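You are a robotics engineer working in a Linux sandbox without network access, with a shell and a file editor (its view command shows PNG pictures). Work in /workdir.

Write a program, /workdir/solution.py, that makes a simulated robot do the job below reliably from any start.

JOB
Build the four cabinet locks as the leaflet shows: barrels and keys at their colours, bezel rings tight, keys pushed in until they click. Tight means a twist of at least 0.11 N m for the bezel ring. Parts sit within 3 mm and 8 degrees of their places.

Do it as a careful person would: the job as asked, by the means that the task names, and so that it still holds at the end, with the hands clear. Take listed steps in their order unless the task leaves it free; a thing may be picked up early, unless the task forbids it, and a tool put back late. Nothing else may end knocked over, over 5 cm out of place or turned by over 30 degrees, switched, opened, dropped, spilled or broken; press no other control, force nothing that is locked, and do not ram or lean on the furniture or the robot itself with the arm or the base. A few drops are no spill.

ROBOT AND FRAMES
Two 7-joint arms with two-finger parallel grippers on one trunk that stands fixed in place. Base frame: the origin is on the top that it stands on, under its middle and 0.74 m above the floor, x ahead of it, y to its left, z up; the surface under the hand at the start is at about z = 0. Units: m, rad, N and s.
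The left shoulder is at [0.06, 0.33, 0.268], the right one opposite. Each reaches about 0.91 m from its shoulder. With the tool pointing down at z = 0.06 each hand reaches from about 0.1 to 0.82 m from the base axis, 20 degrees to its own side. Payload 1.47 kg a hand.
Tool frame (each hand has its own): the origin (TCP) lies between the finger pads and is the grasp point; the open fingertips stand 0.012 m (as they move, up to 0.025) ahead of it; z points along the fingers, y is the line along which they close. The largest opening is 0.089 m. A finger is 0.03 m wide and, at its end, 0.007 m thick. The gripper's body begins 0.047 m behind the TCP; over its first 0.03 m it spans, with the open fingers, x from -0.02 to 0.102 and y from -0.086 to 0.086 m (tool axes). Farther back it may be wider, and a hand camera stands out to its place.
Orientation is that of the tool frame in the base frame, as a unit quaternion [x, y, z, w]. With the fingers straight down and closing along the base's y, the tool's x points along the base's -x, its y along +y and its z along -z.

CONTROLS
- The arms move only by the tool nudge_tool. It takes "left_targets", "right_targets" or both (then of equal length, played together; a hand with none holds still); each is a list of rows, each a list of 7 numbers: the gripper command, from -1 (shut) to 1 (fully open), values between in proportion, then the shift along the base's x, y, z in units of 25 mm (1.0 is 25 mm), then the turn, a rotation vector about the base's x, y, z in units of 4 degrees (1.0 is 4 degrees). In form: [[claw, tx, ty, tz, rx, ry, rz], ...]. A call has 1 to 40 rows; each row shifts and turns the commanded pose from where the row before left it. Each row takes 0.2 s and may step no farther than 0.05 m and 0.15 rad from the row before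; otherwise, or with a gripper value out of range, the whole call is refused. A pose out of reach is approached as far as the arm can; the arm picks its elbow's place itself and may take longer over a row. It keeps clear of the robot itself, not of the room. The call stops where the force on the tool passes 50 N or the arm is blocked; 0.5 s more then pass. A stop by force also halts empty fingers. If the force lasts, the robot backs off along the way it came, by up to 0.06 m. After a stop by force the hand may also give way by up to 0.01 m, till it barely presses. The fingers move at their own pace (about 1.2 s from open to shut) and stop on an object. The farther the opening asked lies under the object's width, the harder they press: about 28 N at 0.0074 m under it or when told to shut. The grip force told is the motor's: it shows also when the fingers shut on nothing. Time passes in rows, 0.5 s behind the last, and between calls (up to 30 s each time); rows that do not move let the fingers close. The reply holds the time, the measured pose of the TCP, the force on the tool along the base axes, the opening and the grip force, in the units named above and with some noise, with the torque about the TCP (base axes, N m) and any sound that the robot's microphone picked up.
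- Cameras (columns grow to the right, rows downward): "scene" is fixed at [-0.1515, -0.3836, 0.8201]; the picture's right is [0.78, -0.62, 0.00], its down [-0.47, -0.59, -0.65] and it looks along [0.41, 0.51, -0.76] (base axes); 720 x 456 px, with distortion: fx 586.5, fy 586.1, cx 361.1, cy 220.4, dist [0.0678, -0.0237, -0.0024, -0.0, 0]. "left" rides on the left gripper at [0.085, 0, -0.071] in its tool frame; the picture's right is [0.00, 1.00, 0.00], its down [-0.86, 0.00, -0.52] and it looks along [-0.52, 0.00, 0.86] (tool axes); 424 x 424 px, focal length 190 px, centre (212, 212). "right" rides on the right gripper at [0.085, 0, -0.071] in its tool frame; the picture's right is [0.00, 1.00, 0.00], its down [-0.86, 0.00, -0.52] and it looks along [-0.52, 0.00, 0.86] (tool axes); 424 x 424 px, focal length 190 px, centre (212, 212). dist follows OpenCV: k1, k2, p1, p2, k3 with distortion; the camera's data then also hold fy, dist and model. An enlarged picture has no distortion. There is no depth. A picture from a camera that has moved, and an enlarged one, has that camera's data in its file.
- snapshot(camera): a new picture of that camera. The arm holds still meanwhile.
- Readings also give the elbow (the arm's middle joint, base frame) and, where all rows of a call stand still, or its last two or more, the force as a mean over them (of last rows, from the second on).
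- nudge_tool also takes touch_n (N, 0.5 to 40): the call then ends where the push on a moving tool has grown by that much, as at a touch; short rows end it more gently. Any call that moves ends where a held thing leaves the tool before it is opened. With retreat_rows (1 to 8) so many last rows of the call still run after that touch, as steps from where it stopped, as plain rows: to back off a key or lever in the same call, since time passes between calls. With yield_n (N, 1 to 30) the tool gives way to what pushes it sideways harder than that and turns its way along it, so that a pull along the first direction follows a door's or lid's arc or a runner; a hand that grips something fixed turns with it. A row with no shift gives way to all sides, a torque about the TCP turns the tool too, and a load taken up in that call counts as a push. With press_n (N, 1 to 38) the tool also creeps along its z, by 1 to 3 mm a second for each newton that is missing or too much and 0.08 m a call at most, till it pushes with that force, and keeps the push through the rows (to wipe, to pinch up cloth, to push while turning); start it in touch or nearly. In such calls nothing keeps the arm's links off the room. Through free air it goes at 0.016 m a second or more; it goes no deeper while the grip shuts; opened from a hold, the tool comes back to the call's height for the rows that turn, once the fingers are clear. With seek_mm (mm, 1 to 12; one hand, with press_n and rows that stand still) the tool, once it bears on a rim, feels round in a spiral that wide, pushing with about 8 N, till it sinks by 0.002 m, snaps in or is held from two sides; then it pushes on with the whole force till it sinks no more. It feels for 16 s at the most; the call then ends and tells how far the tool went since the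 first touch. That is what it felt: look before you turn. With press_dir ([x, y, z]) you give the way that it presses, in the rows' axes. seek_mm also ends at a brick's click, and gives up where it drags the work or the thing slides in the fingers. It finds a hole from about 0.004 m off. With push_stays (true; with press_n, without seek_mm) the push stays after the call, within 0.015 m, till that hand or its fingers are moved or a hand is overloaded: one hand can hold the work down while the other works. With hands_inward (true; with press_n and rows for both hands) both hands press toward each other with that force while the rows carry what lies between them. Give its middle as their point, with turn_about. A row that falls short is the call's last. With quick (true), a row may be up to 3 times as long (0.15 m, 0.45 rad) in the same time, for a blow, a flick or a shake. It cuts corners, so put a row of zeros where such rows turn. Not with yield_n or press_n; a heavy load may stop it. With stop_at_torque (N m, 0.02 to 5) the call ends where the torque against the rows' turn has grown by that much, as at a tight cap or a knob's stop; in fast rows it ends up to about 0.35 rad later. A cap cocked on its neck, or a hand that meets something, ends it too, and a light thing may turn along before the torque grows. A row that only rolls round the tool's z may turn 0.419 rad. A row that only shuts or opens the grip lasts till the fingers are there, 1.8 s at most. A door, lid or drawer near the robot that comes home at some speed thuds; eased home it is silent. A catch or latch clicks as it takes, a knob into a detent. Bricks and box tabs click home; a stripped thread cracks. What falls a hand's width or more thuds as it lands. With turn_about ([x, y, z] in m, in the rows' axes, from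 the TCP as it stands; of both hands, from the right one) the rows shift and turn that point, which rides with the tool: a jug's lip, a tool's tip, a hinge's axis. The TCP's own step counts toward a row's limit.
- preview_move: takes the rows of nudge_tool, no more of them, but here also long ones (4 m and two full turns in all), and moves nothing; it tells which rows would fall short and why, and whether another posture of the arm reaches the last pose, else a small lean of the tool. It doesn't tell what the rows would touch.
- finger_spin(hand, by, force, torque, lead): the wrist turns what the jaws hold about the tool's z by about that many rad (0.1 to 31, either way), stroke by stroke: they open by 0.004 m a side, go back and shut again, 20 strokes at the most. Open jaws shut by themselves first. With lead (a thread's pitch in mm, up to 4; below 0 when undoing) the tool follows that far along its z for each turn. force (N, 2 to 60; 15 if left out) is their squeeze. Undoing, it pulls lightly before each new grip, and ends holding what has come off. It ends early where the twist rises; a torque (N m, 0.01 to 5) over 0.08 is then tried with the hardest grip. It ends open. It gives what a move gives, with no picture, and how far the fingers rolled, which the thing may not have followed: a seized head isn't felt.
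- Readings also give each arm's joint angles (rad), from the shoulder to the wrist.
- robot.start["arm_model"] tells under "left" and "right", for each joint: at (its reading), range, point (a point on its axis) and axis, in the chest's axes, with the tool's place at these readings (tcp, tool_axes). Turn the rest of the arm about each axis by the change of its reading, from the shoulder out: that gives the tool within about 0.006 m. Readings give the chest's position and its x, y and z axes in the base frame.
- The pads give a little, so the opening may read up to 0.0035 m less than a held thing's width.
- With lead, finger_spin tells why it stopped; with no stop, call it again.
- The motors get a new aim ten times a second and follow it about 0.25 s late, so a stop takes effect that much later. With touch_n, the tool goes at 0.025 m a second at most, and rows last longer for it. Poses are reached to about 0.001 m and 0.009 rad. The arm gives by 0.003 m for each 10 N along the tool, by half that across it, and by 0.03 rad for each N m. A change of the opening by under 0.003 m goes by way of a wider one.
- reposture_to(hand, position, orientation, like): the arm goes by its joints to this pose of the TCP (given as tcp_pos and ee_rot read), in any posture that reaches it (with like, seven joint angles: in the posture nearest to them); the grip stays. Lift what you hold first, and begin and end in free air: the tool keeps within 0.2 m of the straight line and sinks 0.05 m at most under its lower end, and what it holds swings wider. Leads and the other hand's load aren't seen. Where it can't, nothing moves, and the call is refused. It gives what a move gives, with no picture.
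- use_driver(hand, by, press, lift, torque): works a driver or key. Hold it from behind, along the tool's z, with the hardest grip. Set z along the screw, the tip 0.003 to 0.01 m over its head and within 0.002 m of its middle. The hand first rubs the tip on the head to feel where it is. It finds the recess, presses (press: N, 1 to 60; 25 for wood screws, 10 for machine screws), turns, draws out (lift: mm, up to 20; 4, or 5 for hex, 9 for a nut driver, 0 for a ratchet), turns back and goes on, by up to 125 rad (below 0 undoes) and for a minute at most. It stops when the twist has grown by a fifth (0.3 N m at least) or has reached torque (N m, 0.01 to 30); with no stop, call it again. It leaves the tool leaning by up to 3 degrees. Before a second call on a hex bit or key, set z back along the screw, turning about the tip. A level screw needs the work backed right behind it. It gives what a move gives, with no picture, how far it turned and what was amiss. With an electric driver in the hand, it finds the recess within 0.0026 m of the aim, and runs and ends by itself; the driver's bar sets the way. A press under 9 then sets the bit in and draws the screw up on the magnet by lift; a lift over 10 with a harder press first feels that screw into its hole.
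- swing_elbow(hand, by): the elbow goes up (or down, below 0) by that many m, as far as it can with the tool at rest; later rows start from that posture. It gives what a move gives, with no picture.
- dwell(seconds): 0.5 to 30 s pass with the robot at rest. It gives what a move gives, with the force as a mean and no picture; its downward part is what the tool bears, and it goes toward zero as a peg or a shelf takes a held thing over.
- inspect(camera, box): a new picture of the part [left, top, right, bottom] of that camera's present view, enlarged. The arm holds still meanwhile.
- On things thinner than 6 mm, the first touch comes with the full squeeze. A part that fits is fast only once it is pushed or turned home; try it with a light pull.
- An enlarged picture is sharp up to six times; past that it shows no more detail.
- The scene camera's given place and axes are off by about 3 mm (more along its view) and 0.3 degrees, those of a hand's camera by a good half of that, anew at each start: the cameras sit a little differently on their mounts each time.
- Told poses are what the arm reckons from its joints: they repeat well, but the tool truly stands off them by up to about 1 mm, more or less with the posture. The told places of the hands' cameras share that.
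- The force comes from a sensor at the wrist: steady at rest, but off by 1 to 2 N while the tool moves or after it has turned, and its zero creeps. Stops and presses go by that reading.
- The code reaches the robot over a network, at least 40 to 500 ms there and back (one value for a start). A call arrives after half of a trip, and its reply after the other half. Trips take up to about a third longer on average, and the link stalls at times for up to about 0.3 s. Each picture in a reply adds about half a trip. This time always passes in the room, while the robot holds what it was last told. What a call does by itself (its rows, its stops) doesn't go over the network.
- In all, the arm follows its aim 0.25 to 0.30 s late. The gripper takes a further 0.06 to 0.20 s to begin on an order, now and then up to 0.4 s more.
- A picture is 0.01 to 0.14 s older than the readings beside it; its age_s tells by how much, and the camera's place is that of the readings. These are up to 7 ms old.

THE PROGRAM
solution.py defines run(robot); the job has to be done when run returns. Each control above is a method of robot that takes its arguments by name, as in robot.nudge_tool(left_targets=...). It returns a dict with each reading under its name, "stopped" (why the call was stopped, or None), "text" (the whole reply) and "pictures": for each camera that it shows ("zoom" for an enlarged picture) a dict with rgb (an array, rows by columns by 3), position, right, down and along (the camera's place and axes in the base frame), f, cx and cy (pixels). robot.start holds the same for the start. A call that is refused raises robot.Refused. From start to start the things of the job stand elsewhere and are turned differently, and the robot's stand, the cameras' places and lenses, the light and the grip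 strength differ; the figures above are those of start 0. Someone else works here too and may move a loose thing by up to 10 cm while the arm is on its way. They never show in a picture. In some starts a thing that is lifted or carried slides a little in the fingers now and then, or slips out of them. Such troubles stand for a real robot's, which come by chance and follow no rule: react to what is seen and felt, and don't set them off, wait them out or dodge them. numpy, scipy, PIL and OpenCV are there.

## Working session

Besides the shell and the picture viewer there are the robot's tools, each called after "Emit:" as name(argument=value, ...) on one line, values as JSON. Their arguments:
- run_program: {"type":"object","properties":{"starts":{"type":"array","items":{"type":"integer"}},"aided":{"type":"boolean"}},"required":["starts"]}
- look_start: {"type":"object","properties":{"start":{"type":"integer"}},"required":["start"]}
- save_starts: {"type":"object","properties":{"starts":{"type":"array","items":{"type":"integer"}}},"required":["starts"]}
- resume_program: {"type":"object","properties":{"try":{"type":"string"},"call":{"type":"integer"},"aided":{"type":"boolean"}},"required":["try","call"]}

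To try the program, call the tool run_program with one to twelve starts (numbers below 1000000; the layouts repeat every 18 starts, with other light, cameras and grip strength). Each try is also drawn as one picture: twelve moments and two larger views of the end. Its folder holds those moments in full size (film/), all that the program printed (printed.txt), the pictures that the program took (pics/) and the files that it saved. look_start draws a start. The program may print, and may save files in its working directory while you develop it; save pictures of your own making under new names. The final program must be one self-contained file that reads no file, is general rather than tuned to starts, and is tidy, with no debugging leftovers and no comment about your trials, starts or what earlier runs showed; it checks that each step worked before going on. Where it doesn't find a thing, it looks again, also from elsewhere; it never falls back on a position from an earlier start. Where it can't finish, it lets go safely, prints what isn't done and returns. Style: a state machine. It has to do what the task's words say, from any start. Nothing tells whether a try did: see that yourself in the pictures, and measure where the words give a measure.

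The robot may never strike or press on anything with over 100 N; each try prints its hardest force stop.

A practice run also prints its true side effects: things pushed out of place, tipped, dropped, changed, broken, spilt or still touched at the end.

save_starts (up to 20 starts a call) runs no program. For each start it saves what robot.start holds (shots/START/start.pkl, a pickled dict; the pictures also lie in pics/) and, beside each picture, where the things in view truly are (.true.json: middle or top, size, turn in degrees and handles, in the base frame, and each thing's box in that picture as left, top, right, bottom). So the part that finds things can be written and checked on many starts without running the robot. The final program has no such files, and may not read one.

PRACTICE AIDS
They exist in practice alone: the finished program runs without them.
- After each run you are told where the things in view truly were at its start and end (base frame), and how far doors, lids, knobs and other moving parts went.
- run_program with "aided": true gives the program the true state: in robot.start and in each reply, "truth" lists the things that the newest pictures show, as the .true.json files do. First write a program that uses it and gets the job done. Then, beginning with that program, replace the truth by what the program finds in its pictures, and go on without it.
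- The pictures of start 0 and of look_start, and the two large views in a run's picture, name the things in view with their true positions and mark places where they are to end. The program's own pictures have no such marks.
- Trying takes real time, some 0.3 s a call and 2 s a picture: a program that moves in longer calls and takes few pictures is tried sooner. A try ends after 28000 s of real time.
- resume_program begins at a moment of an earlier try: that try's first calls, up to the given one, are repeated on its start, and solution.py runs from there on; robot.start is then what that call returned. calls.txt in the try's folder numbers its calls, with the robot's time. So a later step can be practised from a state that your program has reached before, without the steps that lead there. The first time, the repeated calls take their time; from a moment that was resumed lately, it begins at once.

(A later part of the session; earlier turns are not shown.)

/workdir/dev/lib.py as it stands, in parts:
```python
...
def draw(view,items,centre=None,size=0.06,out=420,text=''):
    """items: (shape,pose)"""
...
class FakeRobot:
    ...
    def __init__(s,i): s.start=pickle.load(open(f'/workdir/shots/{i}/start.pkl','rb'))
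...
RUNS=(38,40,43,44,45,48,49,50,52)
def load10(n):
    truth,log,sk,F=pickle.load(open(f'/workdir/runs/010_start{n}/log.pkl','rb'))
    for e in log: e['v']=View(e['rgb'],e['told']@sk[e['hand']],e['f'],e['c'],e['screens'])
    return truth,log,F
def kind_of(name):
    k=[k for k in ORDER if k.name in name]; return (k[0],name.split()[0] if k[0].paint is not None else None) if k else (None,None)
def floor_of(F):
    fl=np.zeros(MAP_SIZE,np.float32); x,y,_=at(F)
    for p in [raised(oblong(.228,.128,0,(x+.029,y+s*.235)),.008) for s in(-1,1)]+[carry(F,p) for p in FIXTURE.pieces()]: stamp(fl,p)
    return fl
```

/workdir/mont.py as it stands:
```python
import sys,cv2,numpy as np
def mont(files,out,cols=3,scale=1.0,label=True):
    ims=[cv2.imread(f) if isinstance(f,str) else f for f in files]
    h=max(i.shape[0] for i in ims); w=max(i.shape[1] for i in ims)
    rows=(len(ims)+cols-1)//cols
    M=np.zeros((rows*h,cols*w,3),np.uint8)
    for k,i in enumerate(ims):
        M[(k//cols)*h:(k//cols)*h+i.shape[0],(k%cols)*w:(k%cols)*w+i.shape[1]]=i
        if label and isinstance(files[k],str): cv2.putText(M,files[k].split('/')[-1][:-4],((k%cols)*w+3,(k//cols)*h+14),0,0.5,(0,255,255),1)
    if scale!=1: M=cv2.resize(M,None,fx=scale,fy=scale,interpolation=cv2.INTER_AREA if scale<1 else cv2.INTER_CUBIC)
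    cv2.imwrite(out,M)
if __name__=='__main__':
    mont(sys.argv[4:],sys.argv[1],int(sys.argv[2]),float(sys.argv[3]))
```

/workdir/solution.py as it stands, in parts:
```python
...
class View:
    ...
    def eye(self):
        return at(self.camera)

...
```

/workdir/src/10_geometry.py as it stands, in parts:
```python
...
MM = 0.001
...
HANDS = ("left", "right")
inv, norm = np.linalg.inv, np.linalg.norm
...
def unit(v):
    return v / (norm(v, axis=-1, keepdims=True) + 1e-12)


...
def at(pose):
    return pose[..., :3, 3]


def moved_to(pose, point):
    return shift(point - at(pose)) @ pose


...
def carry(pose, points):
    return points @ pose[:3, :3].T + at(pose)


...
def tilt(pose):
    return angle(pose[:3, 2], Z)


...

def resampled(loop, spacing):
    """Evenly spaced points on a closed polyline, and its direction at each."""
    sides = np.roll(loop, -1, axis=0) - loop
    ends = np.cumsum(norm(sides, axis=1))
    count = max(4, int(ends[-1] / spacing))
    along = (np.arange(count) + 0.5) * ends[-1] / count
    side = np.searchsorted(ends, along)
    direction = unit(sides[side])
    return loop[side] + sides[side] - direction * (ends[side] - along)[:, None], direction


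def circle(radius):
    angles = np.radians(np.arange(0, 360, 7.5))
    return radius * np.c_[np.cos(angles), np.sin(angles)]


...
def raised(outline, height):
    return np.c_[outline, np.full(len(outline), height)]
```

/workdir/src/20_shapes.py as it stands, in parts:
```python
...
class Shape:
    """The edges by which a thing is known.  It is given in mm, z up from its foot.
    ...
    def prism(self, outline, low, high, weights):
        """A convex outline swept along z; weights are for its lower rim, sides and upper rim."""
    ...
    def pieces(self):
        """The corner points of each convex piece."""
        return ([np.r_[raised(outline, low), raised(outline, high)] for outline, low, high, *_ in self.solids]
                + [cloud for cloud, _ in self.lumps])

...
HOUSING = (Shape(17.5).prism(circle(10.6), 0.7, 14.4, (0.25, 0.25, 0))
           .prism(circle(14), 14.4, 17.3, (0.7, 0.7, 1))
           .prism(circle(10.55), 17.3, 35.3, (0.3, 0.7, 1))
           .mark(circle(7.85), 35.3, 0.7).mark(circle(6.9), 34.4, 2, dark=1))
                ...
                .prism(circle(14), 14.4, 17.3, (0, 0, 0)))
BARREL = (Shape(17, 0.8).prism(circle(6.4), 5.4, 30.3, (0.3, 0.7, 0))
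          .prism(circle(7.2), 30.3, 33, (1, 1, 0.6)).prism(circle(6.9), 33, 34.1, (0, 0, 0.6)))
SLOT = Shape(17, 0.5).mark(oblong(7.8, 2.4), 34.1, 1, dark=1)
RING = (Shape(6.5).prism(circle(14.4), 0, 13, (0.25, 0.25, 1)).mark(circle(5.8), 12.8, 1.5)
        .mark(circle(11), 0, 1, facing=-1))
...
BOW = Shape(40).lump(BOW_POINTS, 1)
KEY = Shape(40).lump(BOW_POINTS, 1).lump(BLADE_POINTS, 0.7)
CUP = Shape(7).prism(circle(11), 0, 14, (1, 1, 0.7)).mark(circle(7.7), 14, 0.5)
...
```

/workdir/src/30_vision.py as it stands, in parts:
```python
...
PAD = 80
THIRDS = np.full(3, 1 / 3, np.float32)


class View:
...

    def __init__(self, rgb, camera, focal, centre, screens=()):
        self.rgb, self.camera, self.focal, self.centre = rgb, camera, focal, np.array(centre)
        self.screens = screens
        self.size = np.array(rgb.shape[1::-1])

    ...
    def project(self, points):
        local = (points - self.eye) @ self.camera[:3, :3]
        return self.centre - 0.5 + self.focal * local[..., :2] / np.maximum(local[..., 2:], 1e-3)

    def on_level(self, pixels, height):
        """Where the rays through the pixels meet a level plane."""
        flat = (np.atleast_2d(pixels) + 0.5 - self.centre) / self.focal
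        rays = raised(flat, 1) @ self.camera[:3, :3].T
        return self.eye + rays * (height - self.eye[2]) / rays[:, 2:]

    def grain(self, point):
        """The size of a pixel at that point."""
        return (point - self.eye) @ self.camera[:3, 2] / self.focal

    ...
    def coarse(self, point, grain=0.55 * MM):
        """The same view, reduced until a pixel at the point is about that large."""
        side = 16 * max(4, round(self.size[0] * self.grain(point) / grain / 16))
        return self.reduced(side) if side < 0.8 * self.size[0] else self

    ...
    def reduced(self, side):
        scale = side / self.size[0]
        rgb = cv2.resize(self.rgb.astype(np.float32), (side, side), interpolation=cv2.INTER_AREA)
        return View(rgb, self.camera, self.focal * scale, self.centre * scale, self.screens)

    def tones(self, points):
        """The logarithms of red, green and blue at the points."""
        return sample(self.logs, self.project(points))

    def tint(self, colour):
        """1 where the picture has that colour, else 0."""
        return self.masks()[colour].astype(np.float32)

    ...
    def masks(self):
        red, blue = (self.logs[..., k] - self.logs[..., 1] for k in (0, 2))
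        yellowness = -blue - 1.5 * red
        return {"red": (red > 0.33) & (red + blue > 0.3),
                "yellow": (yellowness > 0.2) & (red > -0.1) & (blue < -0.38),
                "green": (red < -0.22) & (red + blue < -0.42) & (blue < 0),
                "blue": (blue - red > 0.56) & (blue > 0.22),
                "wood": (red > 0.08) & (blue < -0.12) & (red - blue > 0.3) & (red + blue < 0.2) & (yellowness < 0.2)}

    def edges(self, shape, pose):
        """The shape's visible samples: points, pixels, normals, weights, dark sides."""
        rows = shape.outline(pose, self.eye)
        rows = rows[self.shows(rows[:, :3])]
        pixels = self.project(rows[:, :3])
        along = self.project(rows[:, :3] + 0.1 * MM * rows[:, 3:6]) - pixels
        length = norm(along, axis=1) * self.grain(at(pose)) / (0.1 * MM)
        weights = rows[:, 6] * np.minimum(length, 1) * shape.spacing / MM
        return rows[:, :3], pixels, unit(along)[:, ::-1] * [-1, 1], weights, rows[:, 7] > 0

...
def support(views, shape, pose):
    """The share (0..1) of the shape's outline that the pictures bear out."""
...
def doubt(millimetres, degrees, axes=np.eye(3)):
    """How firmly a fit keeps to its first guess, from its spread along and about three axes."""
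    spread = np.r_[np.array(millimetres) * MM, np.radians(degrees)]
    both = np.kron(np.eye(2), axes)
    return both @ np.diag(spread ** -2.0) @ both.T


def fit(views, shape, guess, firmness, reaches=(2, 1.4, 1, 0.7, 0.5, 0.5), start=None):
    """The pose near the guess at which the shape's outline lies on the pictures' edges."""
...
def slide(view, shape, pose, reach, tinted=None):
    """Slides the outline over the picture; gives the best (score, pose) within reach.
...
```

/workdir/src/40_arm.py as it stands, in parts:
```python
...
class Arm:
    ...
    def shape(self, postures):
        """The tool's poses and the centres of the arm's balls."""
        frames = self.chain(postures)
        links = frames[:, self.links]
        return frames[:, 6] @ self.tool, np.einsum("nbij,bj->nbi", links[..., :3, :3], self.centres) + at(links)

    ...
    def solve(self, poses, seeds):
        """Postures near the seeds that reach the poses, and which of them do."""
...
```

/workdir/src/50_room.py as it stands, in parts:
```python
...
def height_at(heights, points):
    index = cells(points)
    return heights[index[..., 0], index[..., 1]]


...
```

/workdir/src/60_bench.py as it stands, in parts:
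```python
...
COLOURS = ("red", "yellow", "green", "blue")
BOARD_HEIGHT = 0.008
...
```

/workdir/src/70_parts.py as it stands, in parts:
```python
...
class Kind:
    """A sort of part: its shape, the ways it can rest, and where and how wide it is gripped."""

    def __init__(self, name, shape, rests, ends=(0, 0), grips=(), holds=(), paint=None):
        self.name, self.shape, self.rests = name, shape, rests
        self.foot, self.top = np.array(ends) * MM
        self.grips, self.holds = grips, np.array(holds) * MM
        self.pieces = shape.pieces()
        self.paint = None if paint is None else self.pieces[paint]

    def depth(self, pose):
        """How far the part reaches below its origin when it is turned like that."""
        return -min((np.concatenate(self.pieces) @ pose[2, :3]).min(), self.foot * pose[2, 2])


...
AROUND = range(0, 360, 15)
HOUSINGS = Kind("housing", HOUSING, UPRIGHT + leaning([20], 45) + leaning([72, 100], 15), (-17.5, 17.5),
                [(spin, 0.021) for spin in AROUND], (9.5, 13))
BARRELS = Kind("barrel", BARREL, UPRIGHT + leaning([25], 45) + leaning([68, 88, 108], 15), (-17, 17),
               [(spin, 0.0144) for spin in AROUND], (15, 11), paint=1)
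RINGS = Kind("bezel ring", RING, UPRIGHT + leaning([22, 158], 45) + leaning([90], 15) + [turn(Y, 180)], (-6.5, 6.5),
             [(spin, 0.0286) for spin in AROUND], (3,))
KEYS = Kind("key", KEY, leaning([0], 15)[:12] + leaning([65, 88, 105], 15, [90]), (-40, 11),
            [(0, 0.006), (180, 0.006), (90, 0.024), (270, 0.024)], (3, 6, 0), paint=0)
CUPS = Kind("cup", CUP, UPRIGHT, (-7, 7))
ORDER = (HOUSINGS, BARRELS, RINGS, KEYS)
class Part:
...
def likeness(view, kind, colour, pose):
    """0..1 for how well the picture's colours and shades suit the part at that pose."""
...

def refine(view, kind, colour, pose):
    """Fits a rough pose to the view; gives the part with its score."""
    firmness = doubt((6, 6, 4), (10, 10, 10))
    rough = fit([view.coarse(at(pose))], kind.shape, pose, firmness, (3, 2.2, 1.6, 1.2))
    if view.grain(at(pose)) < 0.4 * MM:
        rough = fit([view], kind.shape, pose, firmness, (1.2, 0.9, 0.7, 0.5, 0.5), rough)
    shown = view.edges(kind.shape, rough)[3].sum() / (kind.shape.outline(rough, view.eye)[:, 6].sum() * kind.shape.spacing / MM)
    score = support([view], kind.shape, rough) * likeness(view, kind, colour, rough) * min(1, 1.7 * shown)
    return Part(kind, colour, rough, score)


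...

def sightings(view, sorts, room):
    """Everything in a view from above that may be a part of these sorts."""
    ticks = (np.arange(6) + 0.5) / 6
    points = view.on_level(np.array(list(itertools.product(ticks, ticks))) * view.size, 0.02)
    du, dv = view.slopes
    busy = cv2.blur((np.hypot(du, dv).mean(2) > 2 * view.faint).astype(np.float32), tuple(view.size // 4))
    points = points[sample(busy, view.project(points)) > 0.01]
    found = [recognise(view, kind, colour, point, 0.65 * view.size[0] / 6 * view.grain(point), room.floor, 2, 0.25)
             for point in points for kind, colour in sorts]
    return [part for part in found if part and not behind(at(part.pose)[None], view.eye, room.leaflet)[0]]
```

```bash
cd /workdir && python - <<'EOF'
p='src/70_parts.py'; s=open(p).read()
a=s.index('def refine'); b=s.index('def sightings')
s=s[:a]+'''def rate(views, kind, colour, pose):
    """0..1 for how well the views bear out that such a part is at this pose."""
    scores = [support([view], kind.shape, pose) * likeness(view, kind, colour, pose)
              * min(1, 0.4 + 0.6 * view.edges(kind.shape, pose)[3].sum() / kind.usual) for view in views]
    return (np.mean(scores) + min(scores)) / 2


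def refine(views, kind, colour, pose):
    """Fits a rough pose to the views; gives the part with its score."""
    firmness, small = doubt((6, 6, 4), (10, 10, 10)), [view.coarse(at(pose)) for view in views]
    if len(views) > 1:
        spots = [at(slide(view, kind.shape, pose, 0.012, paint_mask(view, kind, colour))[1]) for view in small]
        pose = moved_to(pose, crossing([view.eye for view in views], spots))
    found = fit(small, kind.shape, pose, firmness, (3, 2.2, 1.6, 1.2))
    if views[0].grain(at(pose)) < 0.4 * MM:
        found = fit(views, kind.shape, pose, firmness, (1.2, 0.9, 0.7, 0.5, 0.5), found)
    return Part(kind, colour, found, rate(views, kind, colour, found))


def paint_mask(view, kind, colour):
    return colour and (kind.paint.mean(0), np.minimum(1, 2.5 * cv2.blur(view.tint(colour), (9, 9))))


def guesses(view, kind, colour, point, reach, floor, rests=None, count=2):
    """Rough poses at which such a part may rest within reach of a point, the best first."""
    small = view.coarse(point)
    tinted = paint_mask(small, kind, colour)
    side = 2 * int((reach + 0.02) / small.grain(point))
    middle = np.clip(small.project(point), 0, small.size - 1).tolist()
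    if tinted and cv2.getRectSubPix(tinted[1], (side, side), middle).max() < 0.8:
        return
    matches = [slide(small, kind.shape, moved_to(rest, point), reach, tinted) for rest in rests or kind.rests]
    for score, pose in sorted(matches, key=lambda m: -m[0])[:count]:
        if score > 0.2:
            holder = BOARD_HEIGHT if kind is KEYS and tilt(pose) < 30 else 0
            level = np.clip(height_at(floor, at(pose)), holder, 0.01) + kind.depth(pose)
            yield moved_to(pose, view.on_level(view.project(at(pose)), level)[0])


def recognise(views, sorts, point, reach, floor):
    """The part of these sorts, however it rests, that suits the views best near a point; or None."""
    parts = [refine(views, kind, colour, pose)
             for kind, colour in sorts for view in views for rests in (kind.uprights, kind.rests)
             for pose in guesses(view, kind, colour, point, reach, floor, rests)]
    return max(parts, key=lambda part: part.score + 0.04 * (tilt(part.pose) < 6), default=None)


'''+s[b:]
s=s.replace('''    def __init__(self, name, shape, rests, ends=(0, 0), grips=(), holds=(), paint=None):
        self.name, self.shape, self.rests = name, shape, rests
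''','''    def __init__(self, name, shape, usual, rests, ends, grips=(), holds=(), paint=None):
        self.name, self.shape, self.usual = name, shape, usual
        self.uprights = [rest for rest in rests if tilt(rest) < 1]
        self.rests = [rest for rest in rests if tilt(rest) > 1]
''')
s=s.replace('Kind("housing", HOUSING,','Kind("housing", HOUSING, 150,').replace('Kind("barrel", BARREL,','Kind("barrel", BARREL, 95,').replace('Kind("bezel ring", RING,','Kind("bezel ring", RING, 135,').replace('Kind("key", KEY,','Kind("key", KEY, 100,').replace('Kind("cup", CUP,','Kind("cup", CUP, 70,')
s=s.replace("for rest in rests or kind.rests]","for rest in rests]").replace("floor, rests=None, count=2","floor, rests, count=2")
open(p,'w').write(s)
p='src/10_geometry.py'; s=open(p).read()
s=s.replace('''def resampled(''','''def crossing(eyes, spots):
    """The point nearest to the lines from each eye through its spot."""
    flatteners = [1.001 * np.eye(3) - np.outer(way, way) for way in unit(np.subtract(spots, eyes))]
    return np.linalg.solve(sum(flatteners), sum(f @ spot for f, spot in zip(flatteners, spots)))


def resampled(''')
open(p,'w').write(s)
EOF
cat > /tmp/t.py <<'EOF'
exec(open('/workdir/dev/lib.py').read())
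res={k:[] for k in ORDER}; bad=[]
t0=time.time()
for n in [int(a) for a in sys.argv[1:]]:
    truth,log,F=load10(n); fl=floor_of(F)
    L=[e for e in log if e['tag'] not in('survey','calib','false')]
    for e1,e2 in zip(L[:-1],L[1:]):
        if e1['point'] is not e2['point']: continue
        k,c=kind_of(e1['tag'])
        if not k: continue
        t=min(truth,key=lambda t:norm(np.array(t['centre'])[:2]-e1['point'][:2]))
        V=[e1['v'],e2['v']]
        p=recognise(V,[(k,c)],e1['point']+[.003,-.003,0],0.02,fl)
        d=(at(p.pose)-t['centre'])*1000
        res[k].append([*d,tilt(p.pose)-t['tilt'],p.score])
        if abs(tilt(p.pose)-t['tilt'])>4 or norm(d[:2])>1.8 or p.score<.55 or t['tilt']>3:
            print(n,t['name'],t['centre'],t['tilt'],d.round(1),round(tilt(p.pose)),round(p.score,2)); bad+=[draw(v,[(k.shape,p.pose)],at(p.pose),out=250,text=f'{n} {p.score:.2f}') for v in V]
for k in ORDER:
    r=np.array(res[k]); print(k.name,len(r),r.mean(0),r.std(0),r[:,4].min())
print(time.time()-t0); mont(bad[:48],f'/tmp/m{sys.argv[1]}.png',8)
EOF
(python /tmp/t.py 38 40 43 44 > /tmp/o1 & python /tmp/t.py 45 48 49 50 52 > /tmp/o2; wait; cat /tmp/o1 /tmp/o2)
```

```text
38 blue key [0.303, -0.216, 0.033] 1 [-1.8  0.  15.2] 3 0.59
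38 yellow barrel [0.21, -0.124, 0.025] 0 [-2.2  0.1  0.1] 0 0.69
38 lock housing [0.328, 0.002, 0.013] 100 [-1.5 -0.6  1.1] 100 0.63
40 green barrel [0.467, -0.23, 0.007] 88 [-2.3 -0.4  0.5] 87 0.69
40 red barrel [0.376, -0.108, 0.017] 0 [-1.9 -0.6 -0.2] 0 0.7
40 lock housing [0.113, 0.147, 0.018] 0 [-1.7 -0.6 -0.6] 0 0.86
40 bezel ring [0.202, 0.212, 0.011] 21 [-1.6 -0.1  0.2] 20 0.89
43 blue barrel [0.368, -0.202, 0.017] 0 [-0.5  0.5  0.6] 0 0.32
43 bezel ring [0.209, 0.198, 0.011] 20 [0.4 0.7 0.5] 19 0.86
44 bezel ring [0.383, 0.221, 0.012] 27 [-0.7 -0.8  0.9] 26 0.88
housing 16 [-0.8942 -0.0684 -0.4098  0.3287  0.7777] [0.5425 0.5231 0.4945 0.243  0.0618] 0.63005999247897
barrel 15 [-1.1249  0.0488  0.485   0.1741  0.6582] [0.7848 0.3729 0.323  0.3617 0.0968] 0.31690331801041816
bezel ring 16 [-0.229   0.2399  0.1103  0.5579  0.8761] [0.7285 0.4053 0.3661 0.8233 0.0321] 0.804567684470165
key 16 [-1.044   0.0104 15.4522  0.8375  0.5964] [0.5627 0.1734 0.3676 0.5455 0.0287] 0.550172708342149
29.43956184387207
45 yellow key [0.407, -0.316, 0.033] 1 [-0.9 -0.2 15.3] 1 0.55
45 green key [0.245, -0.316, 0.033] 1 [-1.2 -0.1 14.7] 3 0.51
45 blue key [0.353, -0.316, 0.033] 1 [-0.8 -0.3 15.5] 1 0.55
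45 lock housing [0.263, 0.09, 0.015] 73 [-1.1 -0.6  0.6] 73 0.46
48 blue barrel [0.318, -0.152, 0.007] 88 [ 1.9 -3.3 -3.5] 70 0.29
48 lock housing [0.077, 0.217, 0.018] 0 [-0.3  0.4 -4.2] 2 0.53
49 lock housing [0.149, 0.035, 0.018] 0 [ 1.5 -1.5  0.3] 0 0.75
49 bezel ring [0.391, 0.21, 0.012] 22 [-0.5  0.3  0.1] 22 0.89
50 bezel ring [0.45, 0.204, 0.011] 17 [ 0.3 -1.   0.5] 17 0.86
52 blue key [0.353, -0.316, 0.033] 1 [ 0.3  1.2 14.8] 1 0.52
52 blue barrel [0.262, -0.149, 0.027] 0 [ 0.1 -0.3  1.1] 0 0.49
52 bezel ring [0.451, 0.165, 0.011] 20 [0.1 0.  0.3] 19 0.82
housing 20 [ 0.111  -0.3257 -0.4652  0.5002  0.7607] [0.8117 0.7269 0.9492 0.321  0.1051] 0.45882527712532084
barrel 20 [ 0.1364 -0.7286  0.3464 -0.6614  0.669 ] [0.835  0.9421 0.9204 3.9028 0.1097] 0.2869401860081081
bezel ring 20 [-0.158  -0.1146  0.004   0.6309  0.8702] [0.5586 0.5022 0.2568 0.6242 0.0323] 0.7963955911069847
key 20 [ 0.058  -0.2707 15.3565  0.4487  0.5906] [0.7937 0.7766 0.3754 0.4902 0.0361] 0.5138808266557505
36.59015440940857
```

```bash
cd /workdir && python -c "
import cv2,numpy as np
a=cv2.imread('/tmp/m38.png');b=cv2.imread('/tmp/m45.png');cv2.imwrite('/tmp/m.png',cv2.resize(np.r_[a[250:500],b],None,fx=.8,fy=.8,interpolation=cv2.INTER_AREA))"
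```

```text
(no output)
```

View /tmp/m.png

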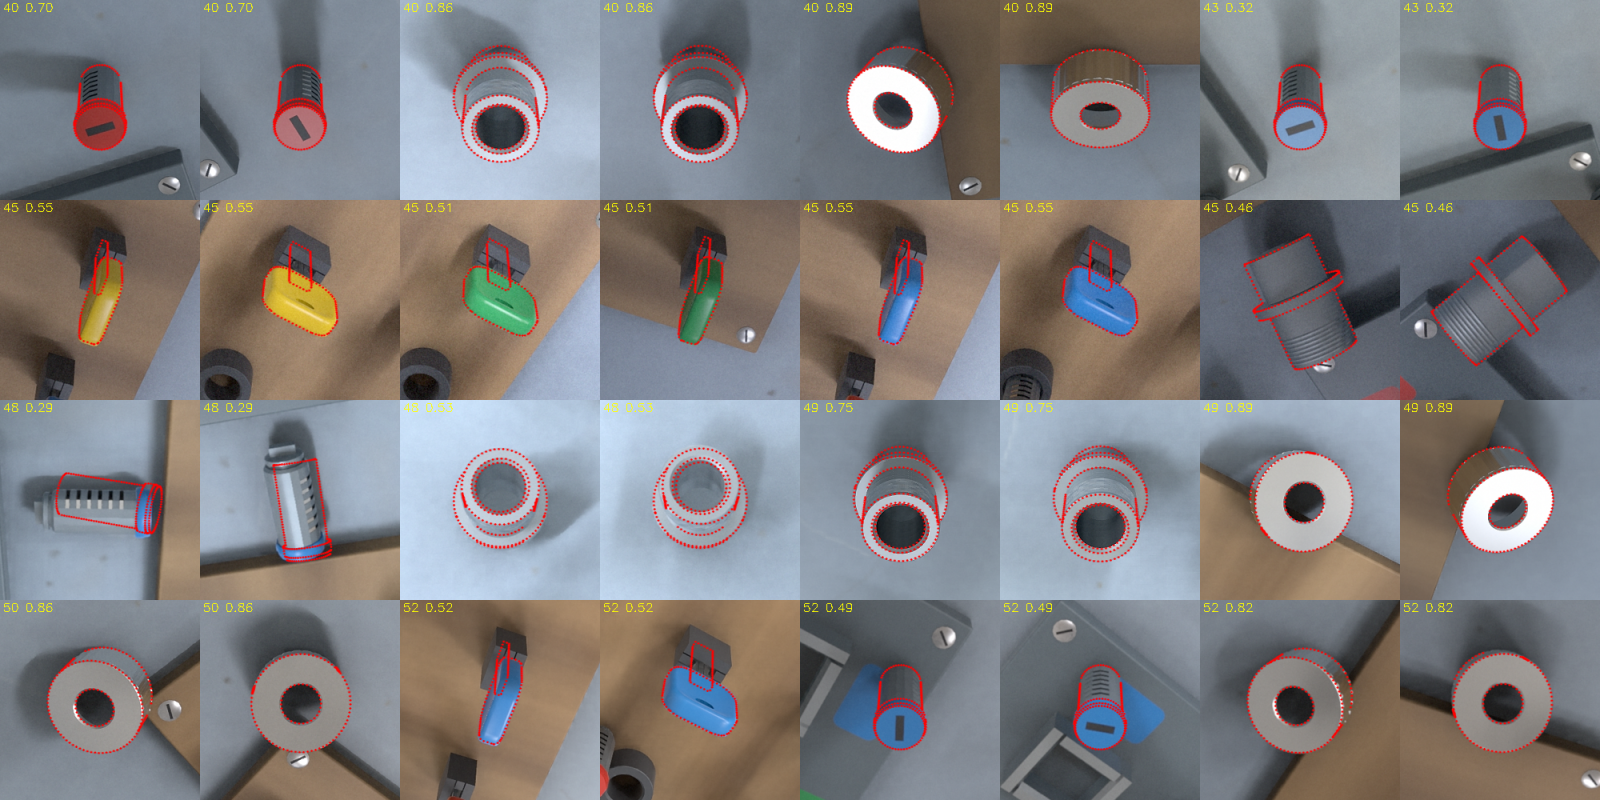

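```bash
cd /workdir && cat > /tmp/a.py <<'EOF'
exec(open('/workdir/dev/lib.py').read())
img=np.full((800,800,3),255,np.uint8); img2=img.copy()
def put(im,rb,c,r=3): cv2.circle(im,(int(400+rb[0]*350),int(300-rb[1]*350)),r,c,-1)
C=dict(red=(0,0,255),yellow=(0,200,220),green=(0,180,0),blue=(255,0,0))
ch=lambda l:np.array([l[...,0]-l[...,1],l[...,2]-l[...,1]]).T
for n in RUNS:
    truth,log,F=load10(n); fl=floor_of(F)
    W={h:np.median([np.median(ch(e['v'].tones(carry(F,np.array([[x,y,10] for x in(-12,0,12,22) for y in(-56,0,56)])*MM))),0) for e in log if e['tag']=='calib' and e['hand']==h],0) for h in HANDS}
    print(n,{h:W[h].round(2) for h in W},end=' ')
    for e in log:
        v=e['v']; w=W[e['hand']]
        if e['tag']=='survey':
            x=np.median(ch(v.logs.reshape(-1,3)),0); put(img,x,(128,128,128)); put(img2,x-w,(128,128,128))
            m=v.masks()['wood']
            if m.mean()>.05: x=np.median(ch(v.logs[m]),0); put(img,x,(30,60,120)); put(img2,x-w,(30,60,120))
        k,c=kind_of(e['tag'])
        if k in (HOUSINGS,RINGS):
            for x in ch(v.logs[20::120,20::120].reshape(-1,3)): put(img,x,(0,0,0),1); put(img2,x-w,(0,0,0),1)
        if not c: continue
        t=[t for t in truth if t['name']==e['tag']][0]
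        if t['tilt']>5: continue
        P=e['point']+(raised(circle(.005),.017) if k is BARRELS else raised(circle(.0015),.003))
        x=np.median(ch(v.tones(P)),0); put(img,x,C[c]); put(img2,x-w,C[c])
        if c=='blue' and k is BARRELS: print(x.round(2),end=' ')
    print()
for im in(img,img2):
    for g in np.arange(-1,1.01,.2):
        cv2.line(im,(int(400+g*350),0),(int(400+g*350),800),(200,200,200) if abs(g)>.01 else (0,0,0)); cv2.line(im,(0,int(300+g*350)),(800,int(300+g*350)),(200,200,200) if abs(g)>.01 else (0,0,0))
mont([img,img2],'/tmp/m.png',2,0.8)
EOF
python /tmp/a.py
```

```text
38 {'left': array([-0.05,  0.05], dtype=float32), 'right': array([-0.14,  0.1 ], dtype=float32)} [-0.53  0.41] [-0.5  0.4] 
40 {'left': array([-0.13,  0.09], dtype=float32), 'right': array([-0.1 ,  0.08], dtype=float32)} [-0.31  0.33] [-0.71  0.47] 
43 {'left': array([-0.11,  0.07], dtype=float32), 'right': array([-0.08,  0.03], dtype=float32)} [-0.28  0.27] [-0.54  0.38] 
44 {'left': array([-0.07,  0.  ], dtype=float32), 'right': array([-0.1 ,  0.03], dtype=float32)} [-0.48  0.35] [-0.48  0.35] 
45 {'left': array([-0.1 ,  0.13], dtype=float32), 'right': array([-0.09,  0.11], dtype=float32)} [-0.65  0.49] [-0.39  0.43] 
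48 {'left': array([-0.09,  0.07], dtype=float32), 'right': array([-0.12,  0.09], dtype=float32)} 
49 {'left': array([-0.12,  0.09], dtype=float32), 'right': array([-0.13,  0.09], dtype=float32)} [-0.68  0.46] [-0.47  0.4 ] 
50 {'left': array([-0.07,  0.05], dtype=float32), 'right': array([-0.08,  0.06], dtype=float32)} [-0.47  0.4 ] [-0.8   0.46] 
52 {'left': array([-0.07,  0.06], dtype=float32), 'right': array([-0.08,  0.06], dtype=float32)} [-0.68  0.45] [-0.76  0.46] 
```

View /tmp/m.png

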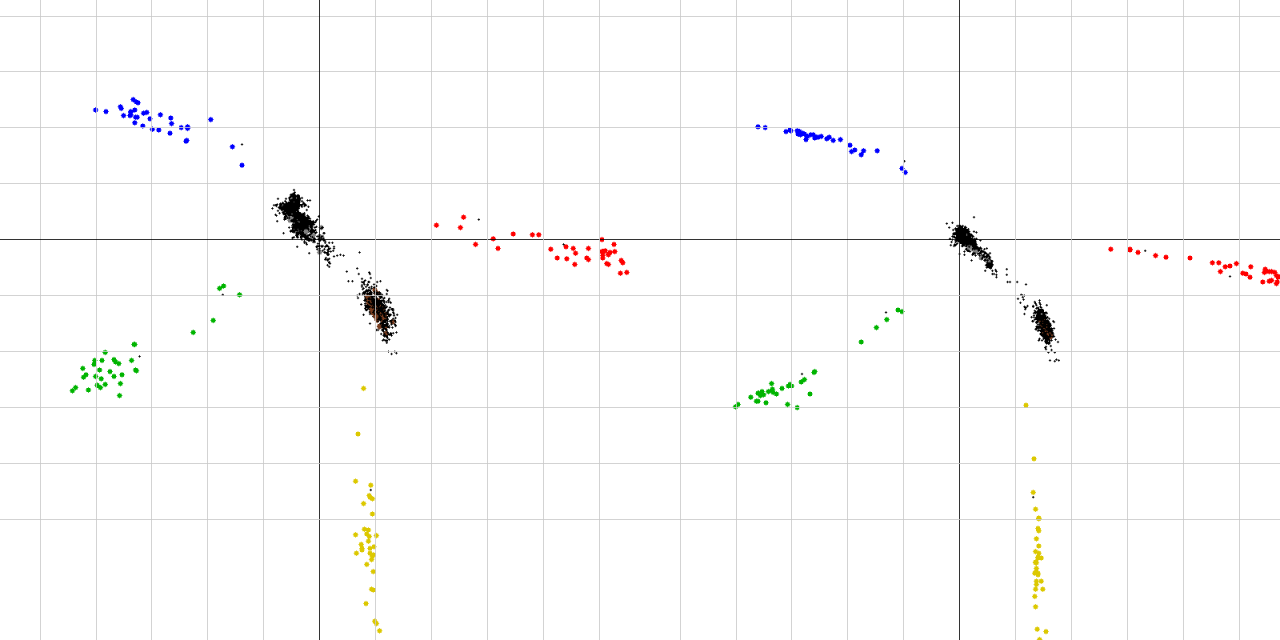

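```bash
cd /workdir && python - <<'EOF'
p='src/30_vision.py'; s=open(p).read()
s=s.replace('''    def __init__(self, rgb, camera, focal, centre, screens=()):
        self.rgb, self.camera, self.focal, self.centre = rgb, camera, focal, np.array(centre)
        self.screens = screens
''','''    def __init__(self, rgb, camera, focal, centre, screens=(), grey=BENCH_GREY):
        self.rgb, self.camera, self.focal, self.centre = rgb, camera, focal, np.array(centre)
        self.screens, self.grey = screens, grey
''')
s=s.replace("THIRDS = np.full(3, 1 / 3, np.float32)\n","THIRDS = np.full(3, 1 / 3, np.float32)\nBENCH_GREY = np.float32([-0.1, 0, 0.07])\n")
s=s.replace("self.centre * scale, self.screens)","self.centre * scale, self.screens, self.grey)")
a=s.index("        red, blue = (self.logs"); b=s.index("    def edges(")
s=s[:a]+'''        logs = self.logs - self.grey
        red, blue = (logs[..., k] - logs[..., 1] for k in (0, 2))
        yellowish = -blue - 1.5 * red > 0.1
        return {"red": (red > 0.38) & (red + blue > 0.3),
                "yellow": yellowish & (red > 0) & (blue < -0.38),
                "green": (red < -0.1) & (blue < -0.07) & (red + blue < -0.3),
                "blue": (blue - red > 0.28) & (blue > 0.12),
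                "wood": ~yellowish & (red > 0.17) & (blue < -0.18) & (red - blue > 0.45) & (red + blue < 0.22)}

'''+s[b:]
open(p,'w').write(s)
p='src/20_shapes.py'; s=open(p).read()
s=s.replace('''BARREL = (Shape(17, 0.8).prism(circle(6.4), 5.4, 30.3, (0.3, 0.7, 0))
''','''BARREL = (Shape(17, 0.8).prism(circle(3), 0, 5.4, (0, 0, 0)).prism(circle(6.4), 5.4, 30.3, (0.3, 0.7, 0))
''')
open(p,'w').write(s)
p='src/70_parts.py'; s=open(p).read()
s=s.replace("(15, 11), paint=1)","(15, 11), paint=raised(circle(7.2 * MM), 0)[:, None] + np.outer([13.3, 17], Z * MM))")
s=s.replace("(3, 6, 0), paint=0)","(3, 6, 0), paint=BOW.pieces()[0])")
s=s.replace("paint=raised(circle(7.2 * MM), 0)[:, None] + np.outer([13.3, 17], Z * MM))","paint=np.concatenate(BARREL.pieces()[2:]))")
s=s.replace('''        self.pieces = shape.pieces()
        self.paint = None if paint is None else self.pieces[paint]
''','''        self.pieces, self.paint = shape.pieces(), paint
''')
open(p,'w').write(s)
p='dev/lib.py'; s=open(p).read()
s=s.replace("    return truth,log,F\n","""    for h in HANDS:
        g=np.median([e['v'].tones(carry(F,np.array([[x,y,10] for x in(-12,0,12,22) for y in(-56,0,56)])*MM)) for e in log if e['tag']=='calib' and e['hand']==h],(0,1))
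        for e in log:
            if e['hand']==h: e['v'].grey=g
    return truth,log,F
""")
open(p,'w').write(s)
EOF
cat > /tmp/v.py <<'EOF'
exec(open('/workdir/dev/lib.py').read())
SORTS=[(HOUSINGS,None),(RINGS,None),(CUPS,None)]+[(k,c) for k in(BARRELS,KEYS) for c in COLOURS]
bad=[]
for n in [int(a) for a in sys.argv[1:]]:
    truth,log,F=load10(n); fl=floor_of(F)
    for e in log:
        if e['tag']!='false': continue
        for so in SORTS:
            p=recognise([e['v']],[so],e['point'],0.02,fl)
            if not p or p.score<.4: continue
            near=[t['name'] for t in truth if norm(np.array(t['centre'])[:2]-at(p.pose)[:2])<.012]
            if any(kind_of(x)==so for x in near): continue
            bad.append((p.score,draw(e['v'],[(so[0].shape,p.pose)],at(p.pose),out=180,text=f'{n} {so[0].name[:3]} {p.score:.2f} {tilt(p.pose):.0f}')))
print(len(bad)); mont([b[1] for b in sorted(bad,key=lambda b:-b[0])[:48]],'/tmp/m.png',8)
EOF
(python /tmp/t.py 43 48 52 > /tmp/o1 & python /tmp/v.py 38 40 43 44 45 48 49 50 52; wait; cat /tmp/o1)
```

```text
66
43 bezel ring [0.209, 0.198, 0.011] 20 [0.4 0.7 0.5] 19 0.86
48 blue barrel [0.318, -0.152, 0.007] 88 [ 1.9 -3.3 -3.5] 70 0.26
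48 lock housing [0.077, 0.217, 0.018] 0 [-0.3  0.4 -4.2] 2 0.53
52 blue key [0.353, -0.316, 0.033] 1 [ 0.3  1.2 14.8] 1 0.52
52 blue barrel [0.262, -0.149, 0.027] 0 [ 0.1 -0.3  1.1] 0 0.49
52 bezel ring [0.451, 0.165, 0.011] 20 [0.1 0.  0.3] 19 0.82
housing 12 [-0.1311  0.3389 -0.7957  0.6106  0.7405] [0.3188 0.5301 1.0884 0.3608 0.0774] 0.5268964798559872
barrel 12 [-0.1719 -0.275   0.1103 -1.2577  0.617 ] [0.7485 1.1749 1.136  4.9499 0.1201] 0.2644548878673299
bezel ring 12 [-0.1217  0.2714 -0.0621  0.6731  0.8583] [0.386  0.5307 0.3085 0.8301 0.0306] 0.804567684470165
key 12 [-0.3183  0.1226 15.2354  0.4767  0.5848] [0.5242 0.8361 0.2963 0.3629 0.0297] 0.5202563202550741
21.346165418624878
```

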